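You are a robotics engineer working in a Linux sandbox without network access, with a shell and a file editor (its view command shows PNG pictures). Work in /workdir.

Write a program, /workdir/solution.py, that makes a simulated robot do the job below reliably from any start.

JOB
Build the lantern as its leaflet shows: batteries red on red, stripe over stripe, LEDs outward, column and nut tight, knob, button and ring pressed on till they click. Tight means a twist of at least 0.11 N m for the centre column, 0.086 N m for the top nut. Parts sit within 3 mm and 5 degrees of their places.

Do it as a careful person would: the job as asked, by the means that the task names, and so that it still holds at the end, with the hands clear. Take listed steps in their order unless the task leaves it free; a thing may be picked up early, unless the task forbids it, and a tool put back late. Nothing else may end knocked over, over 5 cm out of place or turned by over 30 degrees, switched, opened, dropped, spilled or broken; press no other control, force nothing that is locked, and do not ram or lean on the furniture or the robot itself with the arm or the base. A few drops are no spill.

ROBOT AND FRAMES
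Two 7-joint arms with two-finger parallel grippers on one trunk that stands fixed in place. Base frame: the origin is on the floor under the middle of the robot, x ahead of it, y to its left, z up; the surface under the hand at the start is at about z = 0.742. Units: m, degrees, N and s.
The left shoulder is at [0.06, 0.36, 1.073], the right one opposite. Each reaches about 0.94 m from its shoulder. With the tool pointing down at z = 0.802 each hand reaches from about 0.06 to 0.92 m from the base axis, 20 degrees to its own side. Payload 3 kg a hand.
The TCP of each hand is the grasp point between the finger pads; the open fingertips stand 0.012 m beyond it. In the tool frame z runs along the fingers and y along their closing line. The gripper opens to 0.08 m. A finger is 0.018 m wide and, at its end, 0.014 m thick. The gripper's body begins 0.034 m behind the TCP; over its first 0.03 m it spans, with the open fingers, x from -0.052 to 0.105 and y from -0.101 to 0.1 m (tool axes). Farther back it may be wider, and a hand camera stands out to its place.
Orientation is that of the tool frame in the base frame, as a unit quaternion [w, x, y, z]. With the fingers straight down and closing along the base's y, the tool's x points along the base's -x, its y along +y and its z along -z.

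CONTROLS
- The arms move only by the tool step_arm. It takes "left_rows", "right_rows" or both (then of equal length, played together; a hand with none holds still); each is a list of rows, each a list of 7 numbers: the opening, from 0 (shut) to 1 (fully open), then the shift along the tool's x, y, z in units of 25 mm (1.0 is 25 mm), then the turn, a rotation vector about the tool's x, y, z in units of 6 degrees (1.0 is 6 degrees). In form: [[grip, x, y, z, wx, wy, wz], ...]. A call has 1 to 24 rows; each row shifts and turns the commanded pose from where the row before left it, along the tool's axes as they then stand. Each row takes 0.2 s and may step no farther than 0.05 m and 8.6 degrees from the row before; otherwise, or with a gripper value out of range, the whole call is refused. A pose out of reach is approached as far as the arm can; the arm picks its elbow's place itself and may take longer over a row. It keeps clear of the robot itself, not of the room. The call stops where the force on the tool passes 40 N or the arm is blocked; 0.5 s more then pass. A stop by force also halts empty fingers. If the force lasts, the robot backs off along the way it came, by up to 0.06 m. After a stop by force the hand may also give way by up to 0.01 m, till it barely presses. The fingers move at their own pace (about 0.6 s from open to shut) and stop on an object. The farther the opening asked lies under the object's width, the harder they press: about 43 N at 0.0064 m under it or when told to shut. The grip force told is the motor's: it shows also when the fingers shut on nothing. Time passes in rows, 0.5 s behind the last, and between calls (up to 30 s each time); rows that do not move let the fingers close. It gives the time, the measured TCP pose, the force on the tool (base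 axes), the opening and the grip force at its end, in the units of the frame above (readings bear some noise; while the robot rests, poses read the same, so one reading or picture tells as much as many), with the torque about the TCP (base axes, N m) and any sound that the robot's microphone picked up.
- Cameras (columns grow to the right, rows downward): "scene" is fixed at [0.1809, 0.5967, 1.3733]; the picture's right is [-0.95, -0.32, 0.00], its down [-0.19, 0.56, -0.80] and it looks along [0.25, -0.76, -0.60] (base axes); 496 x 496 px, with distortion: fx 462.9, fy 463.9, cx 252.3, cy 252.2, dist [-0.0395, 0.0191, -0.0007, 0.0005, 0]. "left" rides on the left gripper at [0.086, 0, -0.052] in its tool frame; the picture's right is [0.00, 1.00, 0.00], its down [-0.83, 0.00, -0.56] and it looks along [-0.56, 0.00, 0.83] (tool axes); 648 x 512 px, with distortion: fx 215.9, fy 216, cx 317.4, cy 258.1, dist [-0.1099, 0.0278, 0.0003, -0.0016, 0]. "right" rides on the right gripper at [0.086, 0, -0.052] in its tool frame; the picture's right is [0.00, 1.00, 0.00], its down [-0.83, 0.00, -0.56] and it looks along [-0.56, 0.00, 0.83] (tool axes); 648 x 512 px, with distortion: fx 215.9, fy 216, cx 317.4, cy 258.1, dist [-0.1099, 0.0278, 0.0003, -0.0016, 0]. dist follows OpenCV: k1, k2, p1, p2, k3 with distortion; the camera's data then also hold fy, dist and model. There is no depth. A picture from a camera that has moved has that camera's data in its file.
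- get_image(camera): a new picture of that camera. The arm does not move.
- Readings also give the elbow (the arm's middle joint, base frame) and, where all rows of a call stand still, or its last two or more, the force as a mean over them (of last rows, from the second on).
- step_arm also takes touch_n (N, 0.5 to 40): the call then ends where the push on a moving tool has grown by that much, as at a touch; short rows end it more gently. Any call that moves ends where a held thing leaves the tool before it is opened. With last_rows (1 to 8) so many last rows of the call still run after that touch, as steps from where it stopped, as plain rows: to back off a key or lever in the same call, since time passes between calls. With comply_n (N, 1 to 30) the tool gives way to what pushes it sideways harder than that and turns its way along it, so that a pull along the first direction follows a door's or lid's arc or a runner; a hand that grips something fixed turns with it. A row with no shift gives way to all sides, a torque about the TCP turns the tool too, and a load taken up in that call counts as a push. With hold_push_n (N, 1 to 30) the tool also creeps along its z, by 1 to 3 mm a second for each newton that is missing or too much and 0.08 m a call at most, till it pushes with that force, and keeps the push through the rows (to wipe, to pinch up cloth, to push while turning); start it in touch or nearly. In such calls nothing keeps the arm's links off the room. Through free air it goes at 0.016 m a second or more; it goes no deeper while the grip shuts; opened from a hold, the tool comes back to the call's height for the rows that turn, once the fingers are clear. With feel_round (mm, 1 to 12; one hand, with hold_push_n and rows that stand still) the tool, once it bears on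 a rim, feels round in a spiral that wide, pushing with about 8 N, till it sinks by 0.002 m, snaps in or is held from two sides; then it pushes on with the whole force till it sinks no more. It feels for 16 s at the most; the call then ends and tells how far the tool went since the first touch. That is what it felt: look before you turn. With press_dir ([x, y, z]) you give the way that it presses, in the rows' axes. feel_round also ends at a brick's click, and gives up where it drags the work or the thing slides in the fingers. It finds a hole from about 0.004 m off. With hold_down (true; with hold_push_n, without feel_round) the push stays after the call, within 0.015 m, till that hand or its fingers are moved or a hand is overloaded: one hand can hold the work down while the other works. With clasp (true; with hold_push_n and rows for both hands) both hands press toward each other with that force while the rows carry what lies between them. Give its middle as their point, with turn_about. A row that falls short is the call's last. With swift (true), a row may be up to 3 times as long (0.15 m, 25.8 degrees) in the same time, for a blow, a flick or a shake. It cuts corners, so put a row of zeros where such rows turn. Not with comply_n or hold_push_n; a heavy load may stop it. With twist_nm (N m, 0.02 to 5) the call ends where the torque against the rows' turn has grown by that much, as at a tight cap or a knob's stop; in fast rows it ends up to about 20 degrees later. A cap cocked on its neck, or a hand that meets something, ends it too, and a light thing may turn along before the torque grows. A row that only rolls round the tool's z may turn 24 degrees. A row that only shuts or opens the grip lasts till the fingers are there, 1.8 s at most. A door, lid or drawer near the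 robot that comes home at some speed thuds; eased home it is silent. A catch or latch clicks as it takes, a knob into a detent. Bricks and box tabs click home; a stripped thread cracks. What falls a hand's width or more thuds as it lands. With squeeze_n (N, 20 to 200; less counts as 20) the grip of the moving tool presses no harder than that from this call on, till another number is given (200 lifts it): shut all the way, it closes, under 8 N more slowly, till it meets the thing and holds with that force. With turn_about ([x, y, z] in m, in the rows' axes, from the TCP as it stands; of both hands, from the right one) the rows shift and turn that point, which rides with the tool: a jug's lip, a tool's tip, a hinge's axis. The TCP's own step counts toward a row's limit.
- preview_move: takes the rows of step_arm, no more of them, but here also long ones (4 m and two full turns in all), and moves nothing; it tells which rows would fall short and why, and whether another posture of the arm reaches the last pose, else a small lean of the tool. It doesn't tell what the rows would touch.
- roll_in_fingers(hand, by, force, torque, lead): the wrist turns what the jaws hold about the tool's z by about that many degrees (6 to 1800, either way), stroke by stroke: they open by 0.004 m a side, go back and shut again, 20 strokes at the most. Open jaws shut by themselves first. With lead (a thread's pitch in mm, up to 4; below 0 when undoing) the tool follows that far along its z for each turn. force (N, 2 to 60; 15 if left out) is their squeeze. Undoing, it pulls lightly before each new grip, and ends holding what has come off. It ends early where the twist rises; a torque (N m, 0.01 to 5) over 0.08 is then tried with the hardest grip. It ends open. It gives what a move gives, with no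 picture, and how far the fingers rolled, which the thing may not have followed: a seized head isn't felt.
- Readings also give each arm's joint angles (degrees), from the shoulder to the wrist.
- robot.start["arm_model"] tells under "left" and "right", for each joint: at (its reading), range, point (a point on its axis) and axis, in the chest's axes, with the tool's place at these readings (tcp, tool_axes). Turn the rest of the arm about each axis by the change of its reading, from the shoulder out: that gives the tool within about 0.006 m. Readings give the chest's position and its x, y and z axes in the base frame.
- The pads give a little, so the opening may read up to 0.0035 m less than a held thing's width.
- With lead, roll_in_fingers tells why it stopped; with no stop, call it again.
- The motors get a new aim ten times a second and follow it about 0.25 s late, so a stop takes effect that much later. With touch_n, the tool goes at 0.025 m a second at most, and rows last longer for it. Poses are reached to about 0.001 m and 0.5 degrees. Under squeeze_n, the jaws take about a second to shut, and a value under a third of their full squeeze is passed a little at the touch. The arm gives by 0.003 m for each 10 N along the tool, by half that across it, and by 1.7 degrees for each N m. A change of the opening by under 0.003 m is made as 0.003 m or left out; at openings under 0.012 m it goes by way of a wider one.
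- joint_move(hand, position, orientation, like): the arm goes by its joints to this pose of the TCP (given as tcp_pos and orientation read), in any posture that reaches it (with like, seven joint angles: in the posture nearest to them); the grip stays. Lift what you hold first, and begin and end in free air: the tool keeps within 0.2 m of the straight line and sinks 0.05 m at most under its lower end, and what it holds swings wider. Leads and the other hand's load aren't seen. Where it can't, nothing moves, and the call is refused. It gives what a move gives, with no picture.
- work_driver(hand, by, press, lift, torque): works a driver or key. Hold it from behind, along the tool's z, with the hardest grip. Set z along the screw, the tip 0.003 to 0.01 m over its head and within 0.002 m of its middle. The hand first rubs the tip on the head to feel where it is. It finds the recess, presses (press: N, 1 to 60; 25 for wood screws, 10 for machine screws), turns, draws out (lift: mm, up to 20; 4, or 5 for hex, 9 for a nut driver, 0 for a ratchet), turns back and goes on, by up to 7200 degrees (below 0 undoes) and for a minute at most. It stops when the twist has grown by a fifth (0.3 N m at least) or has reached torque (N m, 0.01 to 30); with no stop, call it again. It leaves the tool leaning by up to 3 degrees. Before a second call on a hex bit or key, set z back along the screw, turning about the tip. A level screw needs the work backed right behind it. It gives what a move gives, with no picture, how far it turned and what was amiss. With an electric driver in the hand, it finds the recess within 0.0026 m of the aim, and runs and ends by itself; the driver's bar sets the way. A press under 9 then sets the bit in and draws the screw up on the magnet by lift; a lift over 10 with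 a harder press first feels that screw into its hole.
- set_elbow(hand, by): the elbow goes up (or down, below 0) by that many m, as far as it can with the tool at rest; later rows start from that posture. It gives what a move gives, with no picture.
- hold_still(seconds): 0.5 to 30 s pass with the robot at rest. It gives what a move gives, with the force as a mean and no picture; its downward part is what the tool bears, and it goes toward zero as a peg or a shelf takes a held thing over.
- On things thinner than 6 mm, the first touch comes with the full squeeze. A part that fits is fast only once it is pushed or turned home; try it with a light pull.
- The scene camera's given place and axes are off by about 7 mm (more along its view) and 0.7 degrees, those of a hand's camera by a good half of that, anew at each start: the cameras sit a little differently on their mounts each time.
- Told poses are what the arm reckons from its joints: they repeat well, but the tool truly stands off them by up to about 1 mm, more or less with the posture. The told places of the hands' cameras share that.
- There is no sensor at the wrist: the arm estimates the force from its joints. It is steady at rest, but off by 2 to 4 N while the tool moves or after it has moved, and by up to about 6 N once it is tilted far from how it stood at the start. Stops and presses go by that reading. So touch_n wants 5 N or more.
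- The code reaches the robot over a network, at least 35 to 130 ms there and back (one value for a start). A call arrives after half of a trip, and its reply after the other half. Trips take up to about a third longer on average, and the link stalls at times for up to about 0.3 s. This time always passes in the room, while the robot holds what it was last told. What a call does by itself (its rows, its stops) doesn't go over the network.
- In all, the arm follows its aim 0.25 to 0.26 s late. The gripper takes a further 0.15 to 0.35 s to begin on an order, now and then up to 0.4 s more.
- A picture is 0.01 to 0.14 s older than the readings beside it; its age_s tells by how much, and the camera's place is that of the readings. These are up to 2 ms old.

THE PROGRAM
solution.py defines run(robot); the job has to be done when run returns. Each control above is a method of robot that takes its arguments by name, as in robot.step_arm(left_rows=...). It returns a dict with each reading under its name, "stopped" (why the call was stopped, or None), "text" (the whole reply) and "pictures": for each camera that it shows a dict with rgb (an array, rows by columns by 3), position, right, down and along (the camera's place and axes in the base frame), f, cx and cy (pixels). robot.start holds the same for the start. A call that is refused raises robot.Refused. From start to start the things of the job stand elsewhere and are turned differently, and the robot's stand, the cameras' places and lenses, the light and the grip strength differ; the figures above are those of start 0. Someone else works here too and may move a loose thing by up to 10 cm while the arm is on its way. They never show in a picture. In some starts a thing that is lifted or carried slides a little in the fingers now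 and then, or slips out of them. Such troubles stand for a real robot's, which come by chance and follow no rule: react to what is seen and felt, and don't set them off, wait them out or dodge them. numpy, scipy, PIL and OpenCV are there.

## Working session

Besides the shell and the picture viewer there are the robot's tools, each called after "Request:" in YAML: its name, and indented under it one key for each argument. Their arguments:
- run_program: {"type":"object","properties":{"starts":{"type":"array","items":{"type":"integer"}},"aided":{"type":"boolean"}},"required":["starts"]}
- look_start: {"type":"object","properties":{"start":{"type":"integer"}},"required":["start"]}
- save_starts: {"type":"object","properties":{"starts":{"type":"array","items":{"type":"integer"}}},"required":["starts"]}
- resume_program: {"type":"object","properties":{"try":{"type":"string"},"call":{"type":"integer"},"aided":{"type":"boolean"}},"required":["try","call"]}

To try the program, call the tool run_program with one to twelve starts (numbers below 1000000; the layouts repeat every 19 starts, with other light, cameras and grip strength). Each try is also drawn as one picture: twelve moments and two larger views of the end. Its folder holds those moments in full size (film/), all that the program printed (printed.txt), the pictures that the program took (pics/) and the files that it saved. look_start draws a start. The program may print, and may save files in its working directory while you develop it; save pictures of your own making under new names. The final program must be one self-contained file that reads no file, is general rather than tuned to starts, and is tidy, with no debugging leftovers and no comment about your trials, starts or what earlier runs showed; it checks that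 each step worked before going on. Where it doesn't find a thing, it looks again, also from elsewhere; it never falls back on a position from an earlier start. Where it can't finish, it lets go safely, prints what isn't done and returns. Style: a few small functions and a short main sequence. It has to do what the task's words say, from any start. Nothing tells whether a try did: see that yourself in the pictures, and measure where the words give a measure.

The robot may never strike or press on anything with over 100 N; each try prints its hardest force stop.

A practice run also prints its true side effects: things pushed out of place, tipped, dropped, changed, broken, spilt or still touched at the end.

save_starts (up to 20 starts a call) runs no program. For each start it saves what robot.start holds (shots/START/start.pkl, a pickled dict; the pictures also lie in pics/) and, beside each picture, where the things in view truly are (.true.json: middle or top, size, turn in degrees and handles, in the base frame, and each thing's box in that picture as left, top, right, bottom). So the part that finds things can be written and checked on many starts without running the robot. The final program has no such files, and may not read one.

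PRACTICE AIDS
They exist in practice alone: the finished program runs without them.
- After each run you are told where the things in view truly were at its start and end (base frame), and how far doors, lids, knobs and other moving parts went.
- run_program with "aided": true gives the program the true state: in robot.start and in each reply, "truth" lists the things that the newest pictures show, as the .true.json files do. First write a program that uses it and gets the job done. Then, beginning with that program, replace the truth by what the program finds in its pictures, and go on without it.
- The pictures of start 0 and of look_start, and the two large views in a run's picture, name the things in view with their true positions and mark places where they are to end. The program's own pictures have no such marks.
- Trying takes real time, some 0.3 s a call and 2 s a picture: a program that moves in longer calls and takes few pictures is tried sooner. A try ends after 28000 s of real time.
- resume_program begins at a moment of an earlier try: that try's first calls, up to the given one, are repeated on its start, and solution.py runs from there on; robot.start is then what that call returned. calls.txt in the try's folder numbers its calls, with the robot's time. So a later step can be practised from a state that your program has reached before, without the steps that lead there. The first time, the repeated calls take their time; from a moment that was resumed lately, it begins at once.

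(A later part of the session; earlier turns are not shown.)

```bash
cd /workdir && ls && wc -l src/*.py && cat src/a_geom.py src/b_vision.py
```

```text
ba.py
build.sh
cam.py
detect_show.py
detect_test.py
dev.py
e1.py
e10.py
e2.py
e3.py
e4.py
e5.py
e6.py
e7.py
e8.py
e9.py
exp1.py
exp2.py
exp3.py
exp4.py
exp5.py
exp6.py
explib.py
harness.py
layouts.py
lib0.py
logrobot.py
meas1.py
meas2.py
meas3.py
meas4.py
meas5.py
mk.py
mont.py
offcase.py
offplan.py
old
ortho.py
pics
rect.py
runs
shots
solution.py
src
start0
t.py
tmp
trace.py
   65 src/a_geom.py
  174 src/b_vision.py
   64 src/c_parts.py
  202 src/d_arm.py
  146 src/e_find.py
  165 src/f_bench.py
  257 src/g_handling.py
  182 src/h_steps.py
 1255 total
import functools
import itertools
import time
from dataclasses import dataclass

import cv2
import numpy as np
from scipy import ndimage
from scipy.spatial.transform import Rotation

MM = 0.001


# ---------------------------------------------------------------- frames

def frame(pos=(0, 0, 0), yaw=0.0, pitch=0.0, roll=0.0):
    """A 4 x 4 pose; the turns (degrees) are about z, then the new y, then the new x."""
    T = np.eye(4)
    T[:3, :3] = Rotation.from_euler("ZYX", [yaw, pitch, roll], degrees=True).as_matrix()
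    T[:3, 3] = pos
    return T


def twist(x):
    """The pose for a small shift x[:3] and a rotation vector x[3:]."""
    T = np.eye(4)
    T[:3, :3] = cv2.Rodrigues(np.array(x[3:6], float))[0]
    T[:3, 3] = x[:3]
    return T


def inv(T):
    return np.linalg.inv(T)


def apply(T, points):
    return np.asarray(points) @ T[:3, :3].T + T[:3, 3]


def moved(T, shift):
    """T, shifted along the base axes."""
    T = T.copy()
    T[:3, 3] += shift
    return T


def raised(T, height):
    return moved(T, (0, 0, height))


def yaw_of(T):
    return np.degrees(np.arctan2(T[1, 0], T[0, 0]))


def tilt_of(T):
    return np.degrees(np.arccos(np.clip(T[2, 2], -1, 1)))


def wrap(angle, period=360.0):
    return (angle + period / 2) % period - period / 2


def norm(v):
    return np.linalg.norm(v, axis=-1)

# ---------------------------------------------------------------- pictures and outline fitting

CAMERA = frame((0.0864, 0, -0.0512), 0, -34.21) @ frame(yaw=90)
# Weights of red, green, blue and of thin bright lines, by which an outline stands out.
LIGHT, DARK, RIDGE = np.array([[.8, .2, 0, 0], [-.3, -.3, -.4, 0], [0, 0, 0, 2.]])
GREEN, RED, BLUE = np.array([[0, 1., -1, 0], [.35, -.35, 0, 0], [0, 0, 1, 0]])
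WARM, YELLOW = np.array([[1., 0, -1, 0], [.5, .5, -1, 0]])


def cylinder(radius, z0, z1=None, x=0.0, y=0.0):
    """Corner points of an upright cylinder, or of a disc; sizes in mm."""
    a = np.linspace(0, 2 * np.pi, 40, endpoint=False)
    rims = [np.c_[x + radius * np.cos(a), y + radius * np.sin(a), np.full(40, z)] for z in (z0, z1) if z is not None]
    return np.vstack(rims) * MM


def block(sx, sy, z0, z1=None, x=0.0, y=0.0, corner=0.0):
    """Corner points of a block with rounded upright edges, or of a flat patch; sizes in mm."""
    a = np.radians(np.concatenate([90 * k + np.linspace(0, 90, 7 if corner else 1) for k in range(4)]))
    signs = np.repeat([[1, 1], [-1, 1], [-1, -1], [1, -1]], len(a) // 4, axis=0)
    xy = signs * [sx / 2 - corner, sy / 2 - corner] + corner * np.c_[np.cos(a), np.sin(a)] + [x, y]
    return np.vstack([np.c_[xy, np.full(len(xy), z)] for z in (z0, z1) if z is not None]) * MM


class View:
    """A hand camera's picture, freed of lens distortion, with the tool pose at which it was taken."""

    def __init__(self, picture, tool, width, mount):
        self.K = np.array([[picture["f"], 0, picture["cx"]], [0, picture["fy"], picture["cy"]], [0, 0, 1]])
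        size = picture["rgb"].shape[1::-1]
        maps = cv2.initUndistortRectifyMap(self.K, np.array(picture["dist"], float), None, self.K, size, cv2.CV_32FC1)
        rgb = cv2.remap(picture["rgb"].astype(np.float32), *maps, cv2.INTER_CUBIC)
        lines = cv2.morphologyEx(cv2.GaussianBlur(rgb[..., 0], (0, 0), 0.8), cv2.MORPH_TOPHAT,
                                 cv2.getStructuringElement(cv2.MORPH_ELLIPSE, (9, 9)))
        self.image = np.dstack([rgb, lines])
        self.tool, self.width, self.mount = tool, width, mount

    @property
    def camera(self):
        return self.tool @ self.mount

    def pixels(self, points):
        """Pixels of points that are given in the camera's frame."""
        return points[..., :2] / np.maximum(points[..., 2:], 1e-3) * self.K.diagonal()[:2] + self.K[:2, 2]

    def project(self, points):
        return self.pixels(apply(inv(self.camera), points))

    def sample(self, uv, image=None):
        uv = uv.astype(np.float32)
        if image is None:
            return cv2.remap(self.image, uv[..., 0], uv[..., 1], cv2.INTER_CUBIC)
        return cv2.remap(image, uv[..., 0], uv[..., 1], cv2.INTER_NEAREST)

    def open_pixels(self, covers=()):
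        """A mask of what is hidden neither by the hand nor by convex covers, given by their corners."""
        mask = np.zeros(self.image.shape[:2], np.uint8)
        mask[4:-4, 4:-4] = 1
        half = self.width / 2 / MM
        hand = [block(44, 200, -34, -40)]
        for side in (1, -1):
            hand += [block(17.6, 14.2, -5.8, 10, y=side * (half + 7.1)),
                     np.vstack([block(17.6, 6, -5.8, y=side * (half + 11.5)), block(21, 26, -34, y=side * (half + 13)),
                                block(21, 12, -20, y=side * (half + 20))])]
        for corners in [apply(self.tool, piece) for piece in hand] + list(covers):
            hull = cv2.convexHull(self.project(corners).round().astype(np.int32))
            cv2.fillConvexPoly(mask, hull, 0)
        return cv2.erode(mask, np.ones((3, 3), np.uint8))


def outline(view, corners, to_camera, spacing=2.0):
    """Points along the outline of a convex piece, their pixels, and the outward normals there."""
    uv = view.pixels(apply(to_camera, corners))
    a = cv2.convexHull(uv.astype(np.float32), returnPoints=False).ravel()
    b = np.roll(a, -1)
    length = norm(uv[b] - uv[a]) + 1e-9
    ends = np.cumsum(length)
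    count = int(np.clip(ends[-1] / spacing, 12, 250))
    at = (np.arange(count) + 0.5) * ends[-1] / count
    k = np.searchsorted(ends, at)
    t = ((ends[k] - at) / length[k])[:, None]
    points = t * corners[a[k]] + (1 - t) * corners[b[k]]
    along = (uv[b[k]] - uv[a[k]]) / length[k, None]
    return points, view.pixels(apply(to_camera, points)), np.c_[along[:, 1], -along[:, 0]]


def find_edges(view, pieces, to_camera, reach, mask=None):
    """Looks across each outline for the step in its colour: model points, edge pixels, normals, step sizes."""
    steps = np.arange(-reach - 1.5, reach + 1.51, 0.5)
    found = []
    for corners, colour in pieces:
        points, uv, normal = outline(view, corners, to_camera)
        profile = view.sample(uv[:, None] + steps[None, :, None] * normal[:, None])
        slope = -ndimage.gaussian_filter1d(profile, 1.5, axis=1, order=1, mode="nearest") * 2
        slope = slope @ colour if colour is not None else norm(slope[..., :3])
        k = np.argmax(slope[:, 2:-2] * (1 - 0.4 * (steps[2:-2] / (reach + 1)) ** 2), axis=1) + 2
        rows = np.arange(len(k))
        k = k - 1 + np.argmax([slope[rows, k + d] for d in (-1, 0, 1)], axis=0)
        before, peak, after = (slope[rows, k + d] for d in (-1, 0, 1))
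        offset = steps[k] + 0.25 * (before - after) / np.minimum(before - 2 * peak + after, -1e-6)
        strength = np.where((peak >= before) & (peak >= after), peak, 0)
        keep = np.ones(len(k), bool) if mask is None else view.sample(uv[None], mask)[0] > 0
        edge = uv + np.clip(offset, -99, 99)[:, None] * normal
        found.append([column[keep] for column in (points, edge, normal, strength)])
    return [np.concatenate(column) for column in zip(*found)]


def fit(sightings, spread, reaches=(8, 4, 2.5, 2), weakest=2.5):
    """Fits parameters x, from zero and of the given spread, so that outlines lie on edges.

    A sighting is (view, mask, pieces, place), where place(x) is the pieces' pose in the camera's frame.
    Returns x and, for each sighting, the share of its outline that is matched.
    """
    spread = np.array(spread, float)
    x = np.zeros(len(spread))
    for reach in reaches:
        edges = [find_edges(view, pieces, place(x * spread), reach, mask) for view, mask, pieces, place in sightings]
        trust = [np.clip(e[3] / weakest - 0.5, 0, 1.5) / 1.5 for e in edges]

        def misfit(x):
            return [((view.pixels(apply(place(x * spread), points)) - uv) * normal).sum(1)
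                    for (view, _, _, place), (points, uv, normal, _) in zip(sightings, edges)]

        r = np.concatenate(misfit(x))
        J = np.array([(np.concatenate(misfit(x + 0.01 * e)) - r) / 0.01 for e in np.eye(len(x))]).T
        step = np.zeros(len(x))
        for scale in np.geomspace(reach, max(reach / 4, 0.5), 6):
            weight = np.concatenate(trust) / (1 + ((r + J @ step) / scale) ** 2) ** 2
            step = -np.linalg.solve(J.T @ (J * weight[:, None]) + np.eye(len(x)), J.T @ (weight * r) + x)
        x = x + step
    return x * spread, [float(np.sum(t * (np.abs(r) < 1.2)) / max(len(t), 10)) for t, r in zip(trust, misfit(x))]


def fit_standing(views, pieces, pose, covers=(), shift=0.004, turn=0.1, **options):
    """The pose of a thing that stands level, near the given one, and the share of its outline that is matched."""
    def placed(x):
        return pose @ twist([x[0], x[1], 0, 0, 0, x[2]])

    sightings = [(v, v.open_pixels(covers), pieces, lambda x, c=inv(v.camera): c @ placed(x)) for v in views]
    x, shares = fit(sightings, [shift, shift, turn], **options)
    return placed(x), float(np.mean(shares))


def finger_pieces(width):
    half = width / 2 / MM
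    return [piece for side in (1, -1) for piece in (
        (block(18.9, 8.8, -4.5, 9.8, x=-0.65, y=side * (half + 5.0)), DARK),
        (block(0, 5.05, -4.5, 10.0, x=8.8, y=side * (half + 11.92)), LIGHT))]


def mount_by_fingers(view):
    """A first guess of how a camera sits on its hand."""
    tries = []
    for dx, dy in itertools.product((-0.006, 0, 0.006), repeat=2):
        start = CAMERA @ frame((dx, dy, 0))
        x, shares = fit([(view, None, finger_pieces(view.width), lambda x: inv(start @ frame(x)))], [0.005] * 3,
                        reaches=(12, 8, 4, 2))
        tries.append((shares[0], start @ frame(x)))
    return max(tries, key=lambda t: t[0])[1]


def calibrate(views, things):
    """How a camera truly sits on its hand, from the fingers and from things (pieces, pose) seen from several sides."""
    start = views[0].mount
    sightings = []
    for view in views:
        sightings.append((view, None, finger_pieces(view.width), lambda x: inv(start @ twist(x[:6]))))
        mask = view.open_pixels()
        for k, (pieces, pose) in enumerate(things):
            def place(x, tool=view.tool, pose=pose, k=6 + 3 * k):
                return inv(tool @ start @ twist(x[:6])) @ pose @ twist([x[k], x[k + 1], 0, 0, 0, x[k + 2]])
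            sightings.append((view, mask, pieces, place))
    x, _ = fit(sightings, [0.004] * 3 + [0.007] * 3 + [0.004, 0.004, 0.05] * len(things), reaches=(8, 4, 2.5, 2))
    return start @ twist(x[:6])
```

```bash
cd /workdir && cat src/c_parts.py src/d_arm.py
```

```text
# ---------------------------------------------------------------- the things (mm, from the middle of their foot)

@dataclass
class Kind:
    looks: list             # convex pieces, each with the colour step at its outline
    body: list              # blocks (sx, sy, z0, z1, corner, x, y) that it fills
    key: tuple = None       # a flat outline and its colour step, by which it is searched
    yaws: tuple = (0,)      # turns of the key that are tried
    faces: int = 1          # turns that the key cannot tell apart
    least: float = 0.45     # the score from which it counts as found


def round_body(diameter, z0, z1, x=0.0, y=0.0):
    return diameter, diameter, z0, z1, diameter / 2, x, y


SOCKETS = [(31, 31), (-31, 31), (-31, -31), (31, -31)]
BOARD_SLOTS, ROD_HOLES, COLUMN_HOLE = (63, 21, -21, -63), (105, 63, 21, -21), -67
SHEET = frame(pitch=-60) @ frame((0.15, 0, 0))
RING_AT_REST = frame((0, 0, 0.0055), 0, -9.5)
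RING = [(np.vstack([cylinder(15 + 3 * np.cos(a), 3 * np.sin(a)) for a in np.radians(np.arange(-90, 91, 30))]), YELLOW),
        (cylinder(11.7, 0), -YELLOW), (apply(frame(pitch=90), cylinder(8, 14, 28.5)), YELLOW)]

KINDS = {
    "mat": Kind([(block(666, 830, 0), -WARM)],
                [(2000, 200, 0, 900, 0, 0, -650), (200, 2000, 0, 900, 0, 450), (700, 400, 0, 10, 0, 0, 650),
                 (140, 400, 0, 55, 0, -15, 673), (700, 400, 0, 120, 0, 0, 880)],
                (block(666, 830, 0), -WARM), least=0),
    "leaflet": Kind([(apply(SHEET, block(300, 420, 0)), LIGHT)], [(200, 420, 0, 10, 0, 100)],
                    (block(24, 420, 0, x=12), LIGHT), tuple(range(-24, 25, 2)), least=0),
    "rod rack": Kind([(block(52, 258, 0, 6), WARM)], [(52, 258, 0, 6), (24, 212, 0, 30, 0, 0, 19), round_body(7, 0, 20, 4, -111)],
                     (block(52, 258, 6), WARM), (-6, -3, 0, 3, 6), least=0.3),
    "board rack": Kind([(block(52, 162, 0, 6), WARM)], [(52, 162, 0, 6), (18, 158, 0, 19)],
                       (block(52, 162, 6), WARM), (-6, -3, 0, 3, 6), least=0.3),
    "deck": Kind([(block(99.2, 99.2, 0, 35.3, corner=15.6), GREEN), (cylinder(25.7, 35.3, 49.4), LIGHT),
                  (cylinder(4.25, 49.4), DARK), (cylinder(2.65, 35.3, 43.8, y=40), RED)]
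                 + [(block(14.9, 2.45, 49.4, y=y), DARK) for y in (15, -15)]
                 + [(block(2.45, 14.9, 49.4, x=x), DARK) for x in (15, -15)]
                 + [(cylinder(3.1, 50.7, x=x, y=y), DARK) for x, y in SOCKETS],
                 [(100, 100, 0, 37, 15), round_body(52, 0, 51), round_body(6, 0, 46, 0, 40), round_body(6, 0, 46, 0, -40)]
                 + [round_body(13, 0, 52, x, y) for x, y in SOCKETS],
                 (block(99, 99, 28, corner=15), GREEN), tuple(range(0, 90, 9)), 4, 0.3),
    "hood": Kind([(np.vstack([cylinder(54, 0, 7), cylinder(17.5, 26)]), GREEN), (cylinder(4.3, 26), DARK)],
                 [round_body(108, 0, 9), round_body(72, 0, 16), round_body(36, 0, 28)], (cylinder(54, 5), GREEN), least=0.3),
    "base": Kind([(np.vstack([block(99, 99, 0, 10.5, corner=15), block(92, 92, 19, corner=11)]), GREEN),
                  (cylinder(6.9, 15), RED), (cylinder(4.5, 15), DARK),
                  (block(12, 18, 4, x=25, y=19.3), RED), (block(12, 18, 4, x=25, y=-19.3), RED)],
                 [(100, 100, 0, 20, 15)], (block(97, 97, 12, corner=14), GREEN), tuple(range(0, 90, 9)), 4, 0.3),
    "battery": Kind([(block(65, 22, 0, 35), -BLUE), (block(13, 22, 0, 35, x=26), RED)], [(65, 22, 0, 36)],
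                    (cylinder(11, 26, x=26), RED), faces=24),
    "retainer": Kind([(cylinder(25, 0, 13), LIGHT), (cylinder(7.5, 13), DARK)], [round_body(50, 0, 14)],
                     (cylinder(25, 11), LIGHT)),
    "ring": Kind([(apply(RING_AT_REST, corners), colour) for corners, colour in RING],
                 [round_body(36, 0, 10), (16, 16, 1, 17, 0, 21)], (cylinder(18, 5), YELLOW), faces=18),
    "nut": Kind([(cylinder(14.7, 0, 11), DARK)], [round_body(30, 0, 12)], (cylinder(14.7, 8), DARK)),
    "button": Kind([(cylinder(7, 0, 13), RED)], [round_body(14, 0, 14)], (cylinder(7.5, 8), RED)),
    "knob": Kind([(cylinder(8.5, 0, 12), DARK)], [round_body(17, 0, 14)], (cylinder(9, 8), DARK)),
    "globe": Kind([(cylinder(29, 0, 91), LIGHT), (cylinder(29.2, 91), RIDGE), (cylinder(26.3, 91), -RIDGE)],
                  [round_body(58, 0, 92)], (cylinder(30.5, 91), RIDGE), least=0.2),
    "board": Kind([(block(1.6, 14, 0, 70), LIGHT)], [(4, 15, 0, 70)]),
    "rod": Kind([(cylinder(3, 0, 91), None)], [round_body(7, 0, 91)]),
    "column": Kind([(cylinder(3.5, 0, 54), None), (cylinder(8, 54, 116), None), (cylinder(3.5, 135, 176), None)],
                   [round_body(8, 0, 176), round_body(18, 54, 135)]),
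}
# ---------------------------------------------------------------- room to move

TABLE = 0.742


def lattice(x0, x1, y0, y1, z0, z1, step):
    """Points on the faces of a box; sizes in mm."""
    axes = [np.linspace(a, b, int(np.ceil(abs(b - a) / step)) + 1) for a, b in ((x0, x1), (y0, y1), (z0, z1))]
    points = np.stack(np.meshgrid(*axes), -1).reshape(-1, 3)
    return points[((points == [x0, y0, z0]) | (points == [x1, y1, z1])).any(1)] * MM


@functools.cache
def hand_points(opening):
    """Points on the hand's surface, in the tool's frame."""
    half = opening / 2 / MM
    finger = np.vstack([lattice(-9, 9, half, half + 14.2, -6, 12, 4), lattice(-10, 10, half, half + 21, -14, -6, 6),
                        lattice(-11, 11, half, half + 27, -34, -14, 7)])
    body = [lattice(-21, 21, -101, 101, -45, -34, 8), lattice(-32, 32, -101, 101, -95, -60, 12),
            lattice(-52, -25, -17, 17, -75, -41, 7), lattice(70, 107, -23, 23, -85, -42, 10),
            lattice(30, 70, -12, 12, -100, -70, 12), lattice(-50, 50, -50, 50, -260, -100, 25)]
    return np.vstack([finger, finger * [1, -1, 1]] + body)


class Solid:
    """A block with rounded upright edges that a hand must keep off; sizes in mm."""

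    def __init__(self, pose, sx, sy, z0, z1, corner=0.0, x=0.0, y=0.0):
        self.pose = pose @ frame(np.array([x, y, (z0 + z1) / 2]) * MM)
        self.half, self.corner = np.array([sx, sy, z1 - z0]) / 2 * MM, corner * MM
        extent = np.abs(self.pose[:3, :3]) @ self.half
        self.low, self.high = self.pose[:3, 3] - extent, self.pose[:3, 3] + extent

    def distance(self, points):
        beyond = np.abs((points - self.pose[:3, 3]) @ self.pose[:3, :3]) - self.half
        flat = beyond[:, :2] + self.corner
        side = norm(np.maximum(flat, 0)) + np.minimum(flat.max(1), 0) - self.corner
        return np.hypot(np.maximum(side, 0), np.maximum(beyond[:, 2], 0)) + np.minimum(np.maximum(side, beyond[:, 2]), 0)


def clearance(tool, points, solids, enough=0.03):
    """How near the points, which ride with the tool, come to any of the solids."""
    points = apply(tool, points)
    low, high = points.min(0), points.max(0)
    least = enough
    for solid in solids:
        if (solid.low - least < high).all() and (solid.high + least > low).all():
            near = points[((points > solid.low - enough) & (points < solid.high + enough)).all(1)]
            least = min(least, solid.distance(near).min(initial=enough))
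    return least


# ---------------------------------------------------------------- arms

def pointing(pos, yaw=0.0, lean=0.0, sway=0.0):
    """Tool pose with the fingers down; a lean takes the wrist to the camera's side, a sway to a finger's side."""
    return frame(pos, yaw, 180 - lean, sway)


def heading(tool):
    return np.degrees(np.arctan2(-tool[0, 1], tool[1, 1]))


def between(a, b, step=0.04, turn=8.0, spin=0.0):
    """Poses on the straight way from a to b, without a; spin is the part of the turn that is about the vertical."""
    rotation = Rotation.from_matrix(a[:3, :3].T @ (frame(yaw=-spin) @ b)[:3, :3]).as_rotvec()
    shift = b[:3, 3] - a[:3, 3]
    count = max(1, int(np.ceil(max(norm(shift) / step, (np.degrees(norm(rotation)) + abs(spin)) / turn))))
    poses = []
    for t in np.arange(1, count + 1) / count:
        poses.append(frame(yaw=spin * t) @ a @ twist([0, 0, 0, *rotation * t]))
        poses[-1][:3, 3] = a[:3, 3] + shift * t
    return poses


class Chain:
    """An arm's joints, to tell what it reaches with ease."""

    def __init__(self, model, chest, side):
        self.rest, self.limits = np.array(model["at"]), np.array(model["range"])
        self.points, self.axes = np.array(model["point"]) + chest, np.array(model["axis"])
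        self.tool = frame(np.array(model["tcp"]) + chest)
        self.tool[:3, :3] = Rotation.from_matrix(np.array(model["tool_axes"]).T).as_matrix()
        self.sign = 1 if side == "right" else -1

    def bearing(self, tool):
        offset = tool[:3, 3] - self.points[0]
        return np.degrees(np.arctan2(offset[1], offset[0]))

    def wound(self, tool):
        """The tool's heading, counted the way round that the wrist can turn."""
        middle = self.bearing(tool) + 45 * self.sign
        return middle + wrap(heading(tool) - middle)

    def forward(self, joints):
        T, points, axes = np.eye(4), [], []
        for point, axis, angle in zip(self.points, self.axes, np.radians(joints - self.rest)):
            points.append(apply(T, point))
            axes.append(T[:3, :3] @ axis)
            turn = twist([0, 0, 0, *axis * angle])
            turn[:3, 3] = point - turn[:3, :3] @ point
            T = T @ turn
        return T @ self.tool, np.array(points), np.array(axes)

    def toward(self, joints, tool, mobility=1):
        """The least change of the joints that brings the hand to a nearby pose; None if they don't get there."""
        for _ in range(25):
            now, points, axes = self.forward(joints)
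            error = np.r_[tool[:3, 3] - now[:3, 3], 0.3 * cv2.Rodrigues(tool[:3, :3] @ now[:3, :3].T)[0].ravel()]
            if norm(error) < 0.001:
                return joints
            J = np.vstack([np.cross(axes, now[:3, 3] - points).T, 0.3 * axes.T]) * mobility
            step = np.degrees(J.T @ np.linalg.solve(J @ J.T + 1e-4 * np.eye(6), error))
            joints = joints + step / max(1, np.abs(step).max() / 25)
        return None

    def solve(self, tool):
        """Joint angles for a tool pose with the elbow up, or None."""
        bearing = self.bearing(tool)
        guess = np.array([self.sign * bearing, 25, 0, 105, 0, 50, self.sign * (bearing - self.wound(tool))])
        return self.toward(guess, tool, [1, 1, 0, 1, 1, 1, 1])

    def ease(self, joints):
        """Degrees left to the nearest joint limit, stretched elbow or straight wrist; below 0 if out of reach."""
        if joints is None:
            return -90.0
        return min((joints - self.limits[:, 0]).min(), (self.limits[:, 1] - joints).min(), joints[3] - 30, joints[5] + 5)

    def balls(self, joints):
        """Centres and radii of balls that wrap the elbow, the forearm and the wrist."""
        tool, points, axes = self.forward(joints)
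        back, inward, wrist = -self.sign * axes[4], self.sign * axes[5], points[5]
        centres = [points[3] + 0.06 * axes[3], points[3] - 0.06 * axes[3], wrist + 0.29 * back, wrist + 0.22 * back,
                   wrist + 0.16 * back + 0.05 * inward, wrist + 0.08 * back + 0.07 * inward, wrist + 0.075 * inward, wrist,
                   points[6] - 0.08 * tool[:3, 2], points[6] - 0.125 * tool[:3, 2]]
        return np.array(centres), np.array([65, 65, 65, 62, 55, 50, 60, 60, 55, 55]) * MM

    def clearance(self, joints, solids):
        centres, radii = self.balls(joints)
        lowest = (centres[:, 2] - radii).min()
        return min([0.1] + [(solid.distance(centres) - radii).min() for solid in solids if solid.high[2] > lowest - 0.06])


class Arm:
    def __init__(self, robot, side):
        self.robot, self.side = robot, side
        self.chain = Chain(robot.start["arm_model"][side], np.array(robot.start["chest position"]), side)
        self.home = pointing((0.42, -0.37 * self.chain.sign, 1.13))
        self.mount, self.opening, self.heard = CAMERA, 0.08, ""
        self.read(robot.start)

    def read(self, reply):
        self.reply = reply
        w, x, y, z = reply[self.side + "_orientation"]
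        self.pose = frame(reply[self.side + "_tcp_pos"])
        self.pose[:3, :3] = Rotation.from_quat([x, y, z, w]).as_matrix()
        self.force = np.array(reply[self.side + "_force"], float)
        self.width = reply[self.side + "_gripper_width"]
        self.joints = np.array(reply[self.side + "_joint angles"], float)
        self.heard += str(reply.get("heard", ""))
        return reply

    def row(self, a, b):
        d = inv(a) @ b
        turn = Rotation.from_matrix(d[:3, :3]).as_rotvec(degrees=True)
        return [float(v) for v in (self.opening / 0.08, *d[:3, 3] / 0.025, *turn / 6)]

    def follow(self, poses, **options):
        """Leads the tool through the poses; False if it was stopped on the way."""
        rows = [self.row(a, b) for a, b in zip([self.pose] + poses, poses)]
        for i in range(0, len(rows), 24):
            if self.read(self.robot.step_arm(**{self.side + "_rows": rows[i:i + 24]}, **options))["stopped"]:
                return False
        return True

    def leg(self, a, b, **pace):
        return between(a, b, spin=self.chain.wound(b) - self.chain.wound(a), **pace)

    def way(self, targets, **pace):
        return [pose for a, b in zip([self.pose, *targets], targets) for pose in self.leg(a, b, **pace)]

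    def move(self, *targets, step=0.04, turn=8.0, **options):
        return self.follow(self.way(targets, step=step, turn=turn) + [targets[-1]] * 2, **options)

    def settle(self, goal, within=0.0003):
        """Goes to the goal and takes out what the joints fall short by."""
        for _ in range(4):
            self.move(goal, step=0.01)
            if norm((goal - self.pose)[:3, 3] * [1, 1, 0.4]) < within:
                break

    def probe(self, goal, force=6.0, step=0.002):
        """Goes slowly to the goal, unless the tool is pushed back by the force; tells if it was."""
        return not self.follow(between(self.pose, goal, step), touch_n=force)

    def grip(self, opening, **options):
        self.opening = opening
        self.follow([self.pose], **options)

    def look(self):
        picture = self.robot.get_image(camera=self.side)["pictures"][self.side]
        return View(picture, self.pose, self.width, self.mount)
```

```bash
cd /workdir && cat src/e_find.py src/f_bench.py
```

```text
# ---------------------------------------------------------------- finding things

LOOSE = ("deck", "hood", "base", "battery 1", "battery 2", "retainer", "ring", "nut", "button", "knob", "globe")
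CELL = 0.002
GRID = np.stack(np.meshgrid(np.arange(0.16, 1.14, CELL), np.arange(-0.70, 0.56, CELL), [TABLE], indexing="ij"), -1)[:, :, 0]


def sharpness(view, points):
    """How well a view shows the points: best from near and from straight above."""
    offset = view.camera[:3, 3] - points
    return (offset[..., 2] / norm(offset)) ** 3 / norm(offset) ** 2


def edge_field(views, colour, height, covers):
    """The direction of the colour's rise all over the table at a height, as the views agree on it."""
    points = GRID + [0, 0, height]
    total, weights = 0, 1e-3
    for view in views:
        seen = apply(inv(view.camera), points)
        uv = view.pixels(seen)
        weight = cv2.erode(view.sample(uv, view.open_pixels(covers)), np.ones((5, 5))) * (seen[..., 2] > 0.02)
        weight = weight * sharpness(view, points)
        rise = np.stack(np.gradient(cv2.GaussianBlur(view.sample(uv) @ colour, (0, 0), 0.9)), -1)
        total = total + rise * (weight / np.sqrt((rise ** 2).sum(-1) + 3.0 ** 2))[..., None]
        weights = weights + weight
    return (total / weights[..., None]).astype(np.float32)


def outline_match(field, corners):
    """For each cell, how much of a flat outline around it lies on edges that rise inward."""
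    a, b = corners[:, :2] / CELL, np.roll(corners[:, :2], -1, 0) / CELL
    half = int(np.abs(a).max()) + 2
    kernel = np.zeros((2 * half + 1, 2 * half + 1, 2), np.float32)
    for p, q in zip(a, b):
        count = int(norm(q - p) * 2) + 1
        cells = np.round(np.linspace(p, q, count + 1)[:-1]).astype(int) + half
        np.add.at(kernel, (cells[:, 0], cells[:, 1]), np.array([p[1] - q[1], q[0] - p[0]]) / count)
    return sum(cv2.filter2D(field[..., k], -1, kernel[..., k], borderType=cv2.BORDER_CONSTANT) for k in (0, 1)) / norm(b - a).sum()


def edge_support(views, masks, pieces, pose, reach):
    """The mean strength of the edges along the pieces' outlines, each piece counting alike."""
    steps = [find_edges(view, [piece], inv(view.camera) @ pose, reach, mask)[3]
             for view, mask in zip(views, masks) for piece in pieces]
    return np.mean([np.clip(s, 0, 15).sum() / max(len(s), 1) for s in steps])


def best_views(views, pose, covers, count=2):
    def worth(view):
        shown = view.sample(view.project(apply(pose, cylinder(25, 10)))[None], view.open_pixels(covers)).mean()
        return shown * sharpness(view, pose[:3, 3])
    return sorted(views, key=worth)[-count:]


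def search(kind, views, allowed, covers, tries=3):
    """The likeliest pose of a thing of this kind within the allowed cells, and how well it matches there."""
    corners, colour = kind.key
    pivot = frame((*corners[:, :2].mean(0), 0))
    field = edge_field(views, colour, corners[0, 2], covers)
    matches = np.array([outline_match(field, apply(frame(yaw=yaw) @ inv(pivot), corners)) for yaw in kind.yaws])
    match, results = matches.max(0) * allowed, []
    for _ in range(tries):
        cell = np.unravel_index(np.argmax(match), match.shape)
        pose = frame(GRID[cell], kind.yaws[np.argmax(matches[:, cell[0], cell[1]])]) @ inv(pivot)
        near = best_views(views, pose, covers)
        masks = [view.open_pixels(covers) for view in near]
        for reach in (4, 1.5):
            pose = max((pose @ pivot @ frame(yaw=360 * k / kind.faces) @ inv(pivot) for k in range(kind.faces)),
                       key=lambda p: edge_support(near, masks, kind.looks, p, reach))
            pose, share = fit_standing(near, kind.looks, pose, covers, reaches=(reach + 2, 3, 2))
        results.append((np.sqrt(max(match[cell], 0)) * share, pose))
        match[norm(GRID - GRID[cell]) < 0.015] = 0
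    score, pose = max(results, key=lambda result: result[0])
    log("search", [(round(r[0], 2), vec(r[1])[[0, 1]].round()) for r in results])
    return pose, score


def kind_of(name):
    return KINDS[name.rstrip(" 1234")]


def bodies_of(name):
    return [(*body, 0, 0, 0)[:7] for body in kind_of(name).body]


def solids_of(name, pose):
    solids = [Solid(pose, *body) for body in bodies_of(name)]
    return solids + [Solid(pose @ SHEET, 304, 424, -150, 3)] * (name == "leaflet")


def covers_of(name, pose):
    if name in ("mat", "globe"):
        return []
    covers = [block(sx, sy, z0, z1, x, y, corner) for sx, sy, z0, z1, corner, x, y in bodies_of(name)]
    if name == "leaflet":
        covers = [np.vstack(covers + [kind_of(name).looks[0][0]])]
    return [apply(pose, corners) for corners in covers]


class Scene(dict):
    """The poses of the things, by name."""

    def solids(self, *without):
        return [solid for name, pose in self.items() if name not in without for solid in solids_of(name, pose)]

    def covers(self, *without):
        return [cover for name, pose in self.items() if name not in without for cover in covers_of(name, pose)]

    def free_cells(self, *without, gap=0.004):
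        """Cells of the table that the known things leave free."""
        points = GRID.reshape(-1, 3) + [0, 0, 0.003]
        free = Solid(self["mat"], 666, 930, -10, 10, y=-50).distance(points) < 0
        for solid in self.solids(*without):
            near = free & (norm(points - solid.pose[:3, 3]) < norm(solid.half) + gap)
            free[near] = solid.distance(points[near]) > gap
        return free.reshape(GRID.shape[:2])

    def find(self, name, views, allowed=None):
        """Looks for a thing all over the table and notes its pose; False if it does not show."""
        allowed = self.free_cells(name) if allowed is None else allowed
        pose, score = search(kind_of(name), views, allowed, self.covers(name))
        log("find", name, round(score, 2), vec(pose)[[0, 1, 5]])
        if score > kind_of(name).least:
            self[name] = pose
        return score > kind_of(name).least

    def map_table(self, views_by_hand):
        """Finds everything in the hands' first pictures, and with them how each camera sits."""
        views = sum(views_by_hand, [])
        self.find("mat", views, True)
        self.find("leaflet", views, norm(GRID - self["mat"][:3, 3]) < 0.22)
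        large = [name for name in LOOSE[:3] if self.find(name, views)]
        for own in views_by_hand:
            mount = calibrate(own, [(KINDS[name].looks, self[name]) for name in large])
            for view in own:
                view.mount = mount
        for name in ("leaflet", *large):
            self[name] = fit_standing(best_views(views, self[name], []), KINDS[name].looks, self[name])[0]
        for name in ("rod rack", "board rack"):
            self.find(name, views)
        for k in range(4):
            self[f"board {k + 1}"] = self["board rack"] @ frame((0, BOARD_SLOTS[k] * MM, 0.006))
            self[f"rod {k + 1}"] = self["rod rack"] @ frame((0, ROD_HOLES[k] * MM, 0.006))
        self["column"] = self["rod rack"] @ frame((0, COLUMN_HOLE * MM, 0.006))
        for name in LOOSE[3:]:
            self.find(name, views)
# ---------------------------------------------------------------- the two arms at the table

class Trouble(Exception):
    """A step did not work."""


class Lost(Trouble):
    """A thing is not where it should be: on its spot, or in the fingers."""

    def __init__(self, name, how):
        super().__init__(f"the {name} {how}")
        self.name = name


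# Places (x, y, heading) from which the hands look at the table: first always, then only for what is missed.
SURVEY = {"left": [(0.72, 0.16, -20), (0.52, -0.05, -80), (0.50, 0.22, 0)],
          "right": [(0.50, -0.37, 0), (0.72, -0.37, 20), (0.55, -0.10, 80)]}
MORE_VIEWS = [(0.72, -0.27, 110), (0.70, 0.10, -120), (0.70, -0.42, 70), (0.68, -0.08, 100), (0.40, -0.42, 0),
              (0.40, -0.15, 0), (0.40, 0.15, 0), (0.58, 0.28, -60), (0.56, -0.44, 60)]
LOOKOUT = 1.045


@functools.cache
def body_points(name):
    return np.vstack([block(sx, sy, z, None, x, y, corner) for sx, sy, z0, z1, corner, x, y in bodies_of(name)
                      for z in np.linspace(z0, z1, int((z1 - z0) / 12) + 2)])


@dataclass
class Load:
    """The thing in a hand."""
    name: str
    pose: np.ndarray        # in the tool's frame
    width: float


class Bench:
    """The two arms, and what is known of the table and of the lantern so far."""

    def __init__(self, robot):
        self.robot = robot
        self.arms = [Arm(robot, "left"), Arm(robot, "right")]
        self.arm, self.load = self.arms[0], None
        self.scene, self.built = Scene(), {"base": np.eye(4)}

    def survey(self):
        """Finds all things, and how the cameras sit."""
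        views = []
        for arm in self.arms[::-1]:
            arm.move(raised(arm.pose, max(0, 1.05 - arm.pose[2, 3])), arm.home)
        for arm in self.arms:
            views.append([])
            for x, y, yaw in SURVEY[arm.side]:
                arm.move(pointing((x, y, LOOKOUT), yaw, -15))
                views[-1].append(arm.look())
            arm.move(arm.home)
            mount = mount_by_fingers(views[-1][0])
            for view in views[-1]:
                view.mount = mount
        self.scene.map_table(views)
        for arm, own in zip(self.arms, views):
            arm.mount = own[0].mount
        for name in LOOSE:
            if name not in self.scene:
                self.look_for(name)

    def look_for(self, name):
        """Searches the table for a loose thing, first where it was last, then from ever more sides."""
        spots = list(MORE_VIEWS)
        if name in self.scene:
            x, y = self.scene.pop(name)[:2, 3]
            spots.sort(key=lambda spot: np.hypot(spot[0] - x, spot[1] - y))
            spots.insert(0, (np.clip(x, 0.4, 0.72), np.clip(y, -0.42, 0.28), 0))
        views = []
        for x, y, yaw in spots:
            self.use(self.arms[int(y < 0)])
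            self.travel(pointing((x, y, LOOKOUT), yaw, -15))
            views.append(self.arm.look())
            if self.scene.find(name, views):
                return
        raise Trouble(f"the {name} is nowhere to be seen")

    def set_lantern(self, pose):
        for name, place in self.built.items():
            self.scene[name] = pose @ place

    def use(self, arm):
        """Makes an arm the working one, with the other out of its way."""
        if arm is not self.arm:
            self.park()
        self.arm = arm

    def park(self):
        if norm(self.arm.pose[:3, 3] - self.arm.home[:3, 3]) > 0.01:
            self.travel(self.arm.home)

    def obstacles(self, arm, *without):
        other = self.arms[arm is self.arms[0]]
        return self.scene.solids(*without) + [Solid(other.home, 230, 230, -450, 20, 100)]

    def check_load(self):
        if self.load and self.arm.width < min(self.load.width - 0.004, self.load.width / 3 + 0.0001):
            name, self.load = self.load.name, None
            log("LOST", name, vec(self.arm.pose))
            raise Lost(name, "slipped out of the fingers")

    def move(self, *targets, **pace):
        arrived = self.arm.move(*targets, **pace)
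        self.check_load()
        if not arrived:
            raise Trouble("the arm was stopped on its way")

    def ways(self, goal):
        """Ways to the goal, lowest first: up, across and down, also with a swerve away from the side wall."""
        start = self.arm.pose
        lowest = min(max(start[2, 3], goal[2, 3]), min(start[2, 3], goal[2, 3]) + 0.1)
        for height in lowest + np.arange(0, 0.3, 0.02):
            ends = [raised(end, max(0, height - end[2, 3])) for end in (start, goal)]
            yield ends
            if min(start[1, 3], goal[1, 3]) < -0.38:
                yield [ends[0]] + [moved(end, (0, max(0, -0.38 - end[1, 3]), 0)) for end in ends] + [ends[1]]

    def arm_follows(self, stops, solids):
        """Whether the joints can lead the tool through the stops, with the arm clear of everything."""
        chain, joints = self.arm.chain, self.arm.joints
        ease, room = min(chain.ease(joints) - 3, 0), min(chain.clearance(joints, solids) - 0.003, 0.003)
        for pose in self.arm.way(stops):
            joints = chain.toward(joints, pose)
            if chain.ease(joints) < ease or chain.clearance(joints, solids) < room:
                log("arm cannot follow", vec(pose), joints)
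                return False
        return True

    def travel(self, goal, gap=0.015):
        """Takes the working hand to the goal over the lowest clear way."""
        arm, carried = self.arm, [self.load] * bool(self.load)
        points = np.vstack([hand_points(round(max(arm.opening, arm.width), 3))]
                           + [apply(load.pose, body_points(load.name)) for load in carried])
        solids = self.obstacles(arm, *[load.name for load in carried])
        gap = min([gap] + [clearance(raised(end, 0.3), points, solids[:-1]) - 0.002 for end in (arm.pose, goal)])
        if abs(arm.joints[2]) > 25:
            self.straighten_arm()
        for stops in self.ways(goal):
            across = [stops[0]] + [pose for a, b in zip(stops, stops[1:]) for pose in arm.leg(a, b, step=0.015, turn=6)]
            if all(clearance(pose, points, solids[:-1]) >= gap for pose in across) and self.arm_follows(stops + [goal], solids):
                return self.move(*stops, goal)
        raise Trouble("there is no clear way for the arm")

    def straighten_arm(self):
        """Takes out the sideways swing that the elbow gathers."""
        log("straighten", self.arm.joints)

    def comfort(self, arm, tool, opening, solids):
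        """1 or more where the hand has room and the arm is at ease, below 0 where it cannot go."""
        if norm(tool[:3, 3] - arm.chain.points[0]) > 0.95:
            return -9.0
        room = min(clearance(raised(tool, up), hand_points(round(opening, 3)), solids) for up in (0, 0.03))
        if room < 0:
            return -1 + room
        postures = [arm.chain.solve(raised(tool, up)) for up in (0, 0.08)]
        ease = min(map(arm.chain.ease, postures))
        if ease > 0:
            room = min(room, arm.chain.clearance(postures[0], solids) / 2)
        natural = 1 - abs(arm.chain.wound(tool) - arm.chain.bearing(tool)) / 180
        return min(room / 0.008, ease / 20, 1) + 0.1 * min(room / 0.03, 1) + 0.1 * min(ease / 45, 1) + 0.1 * natural
```

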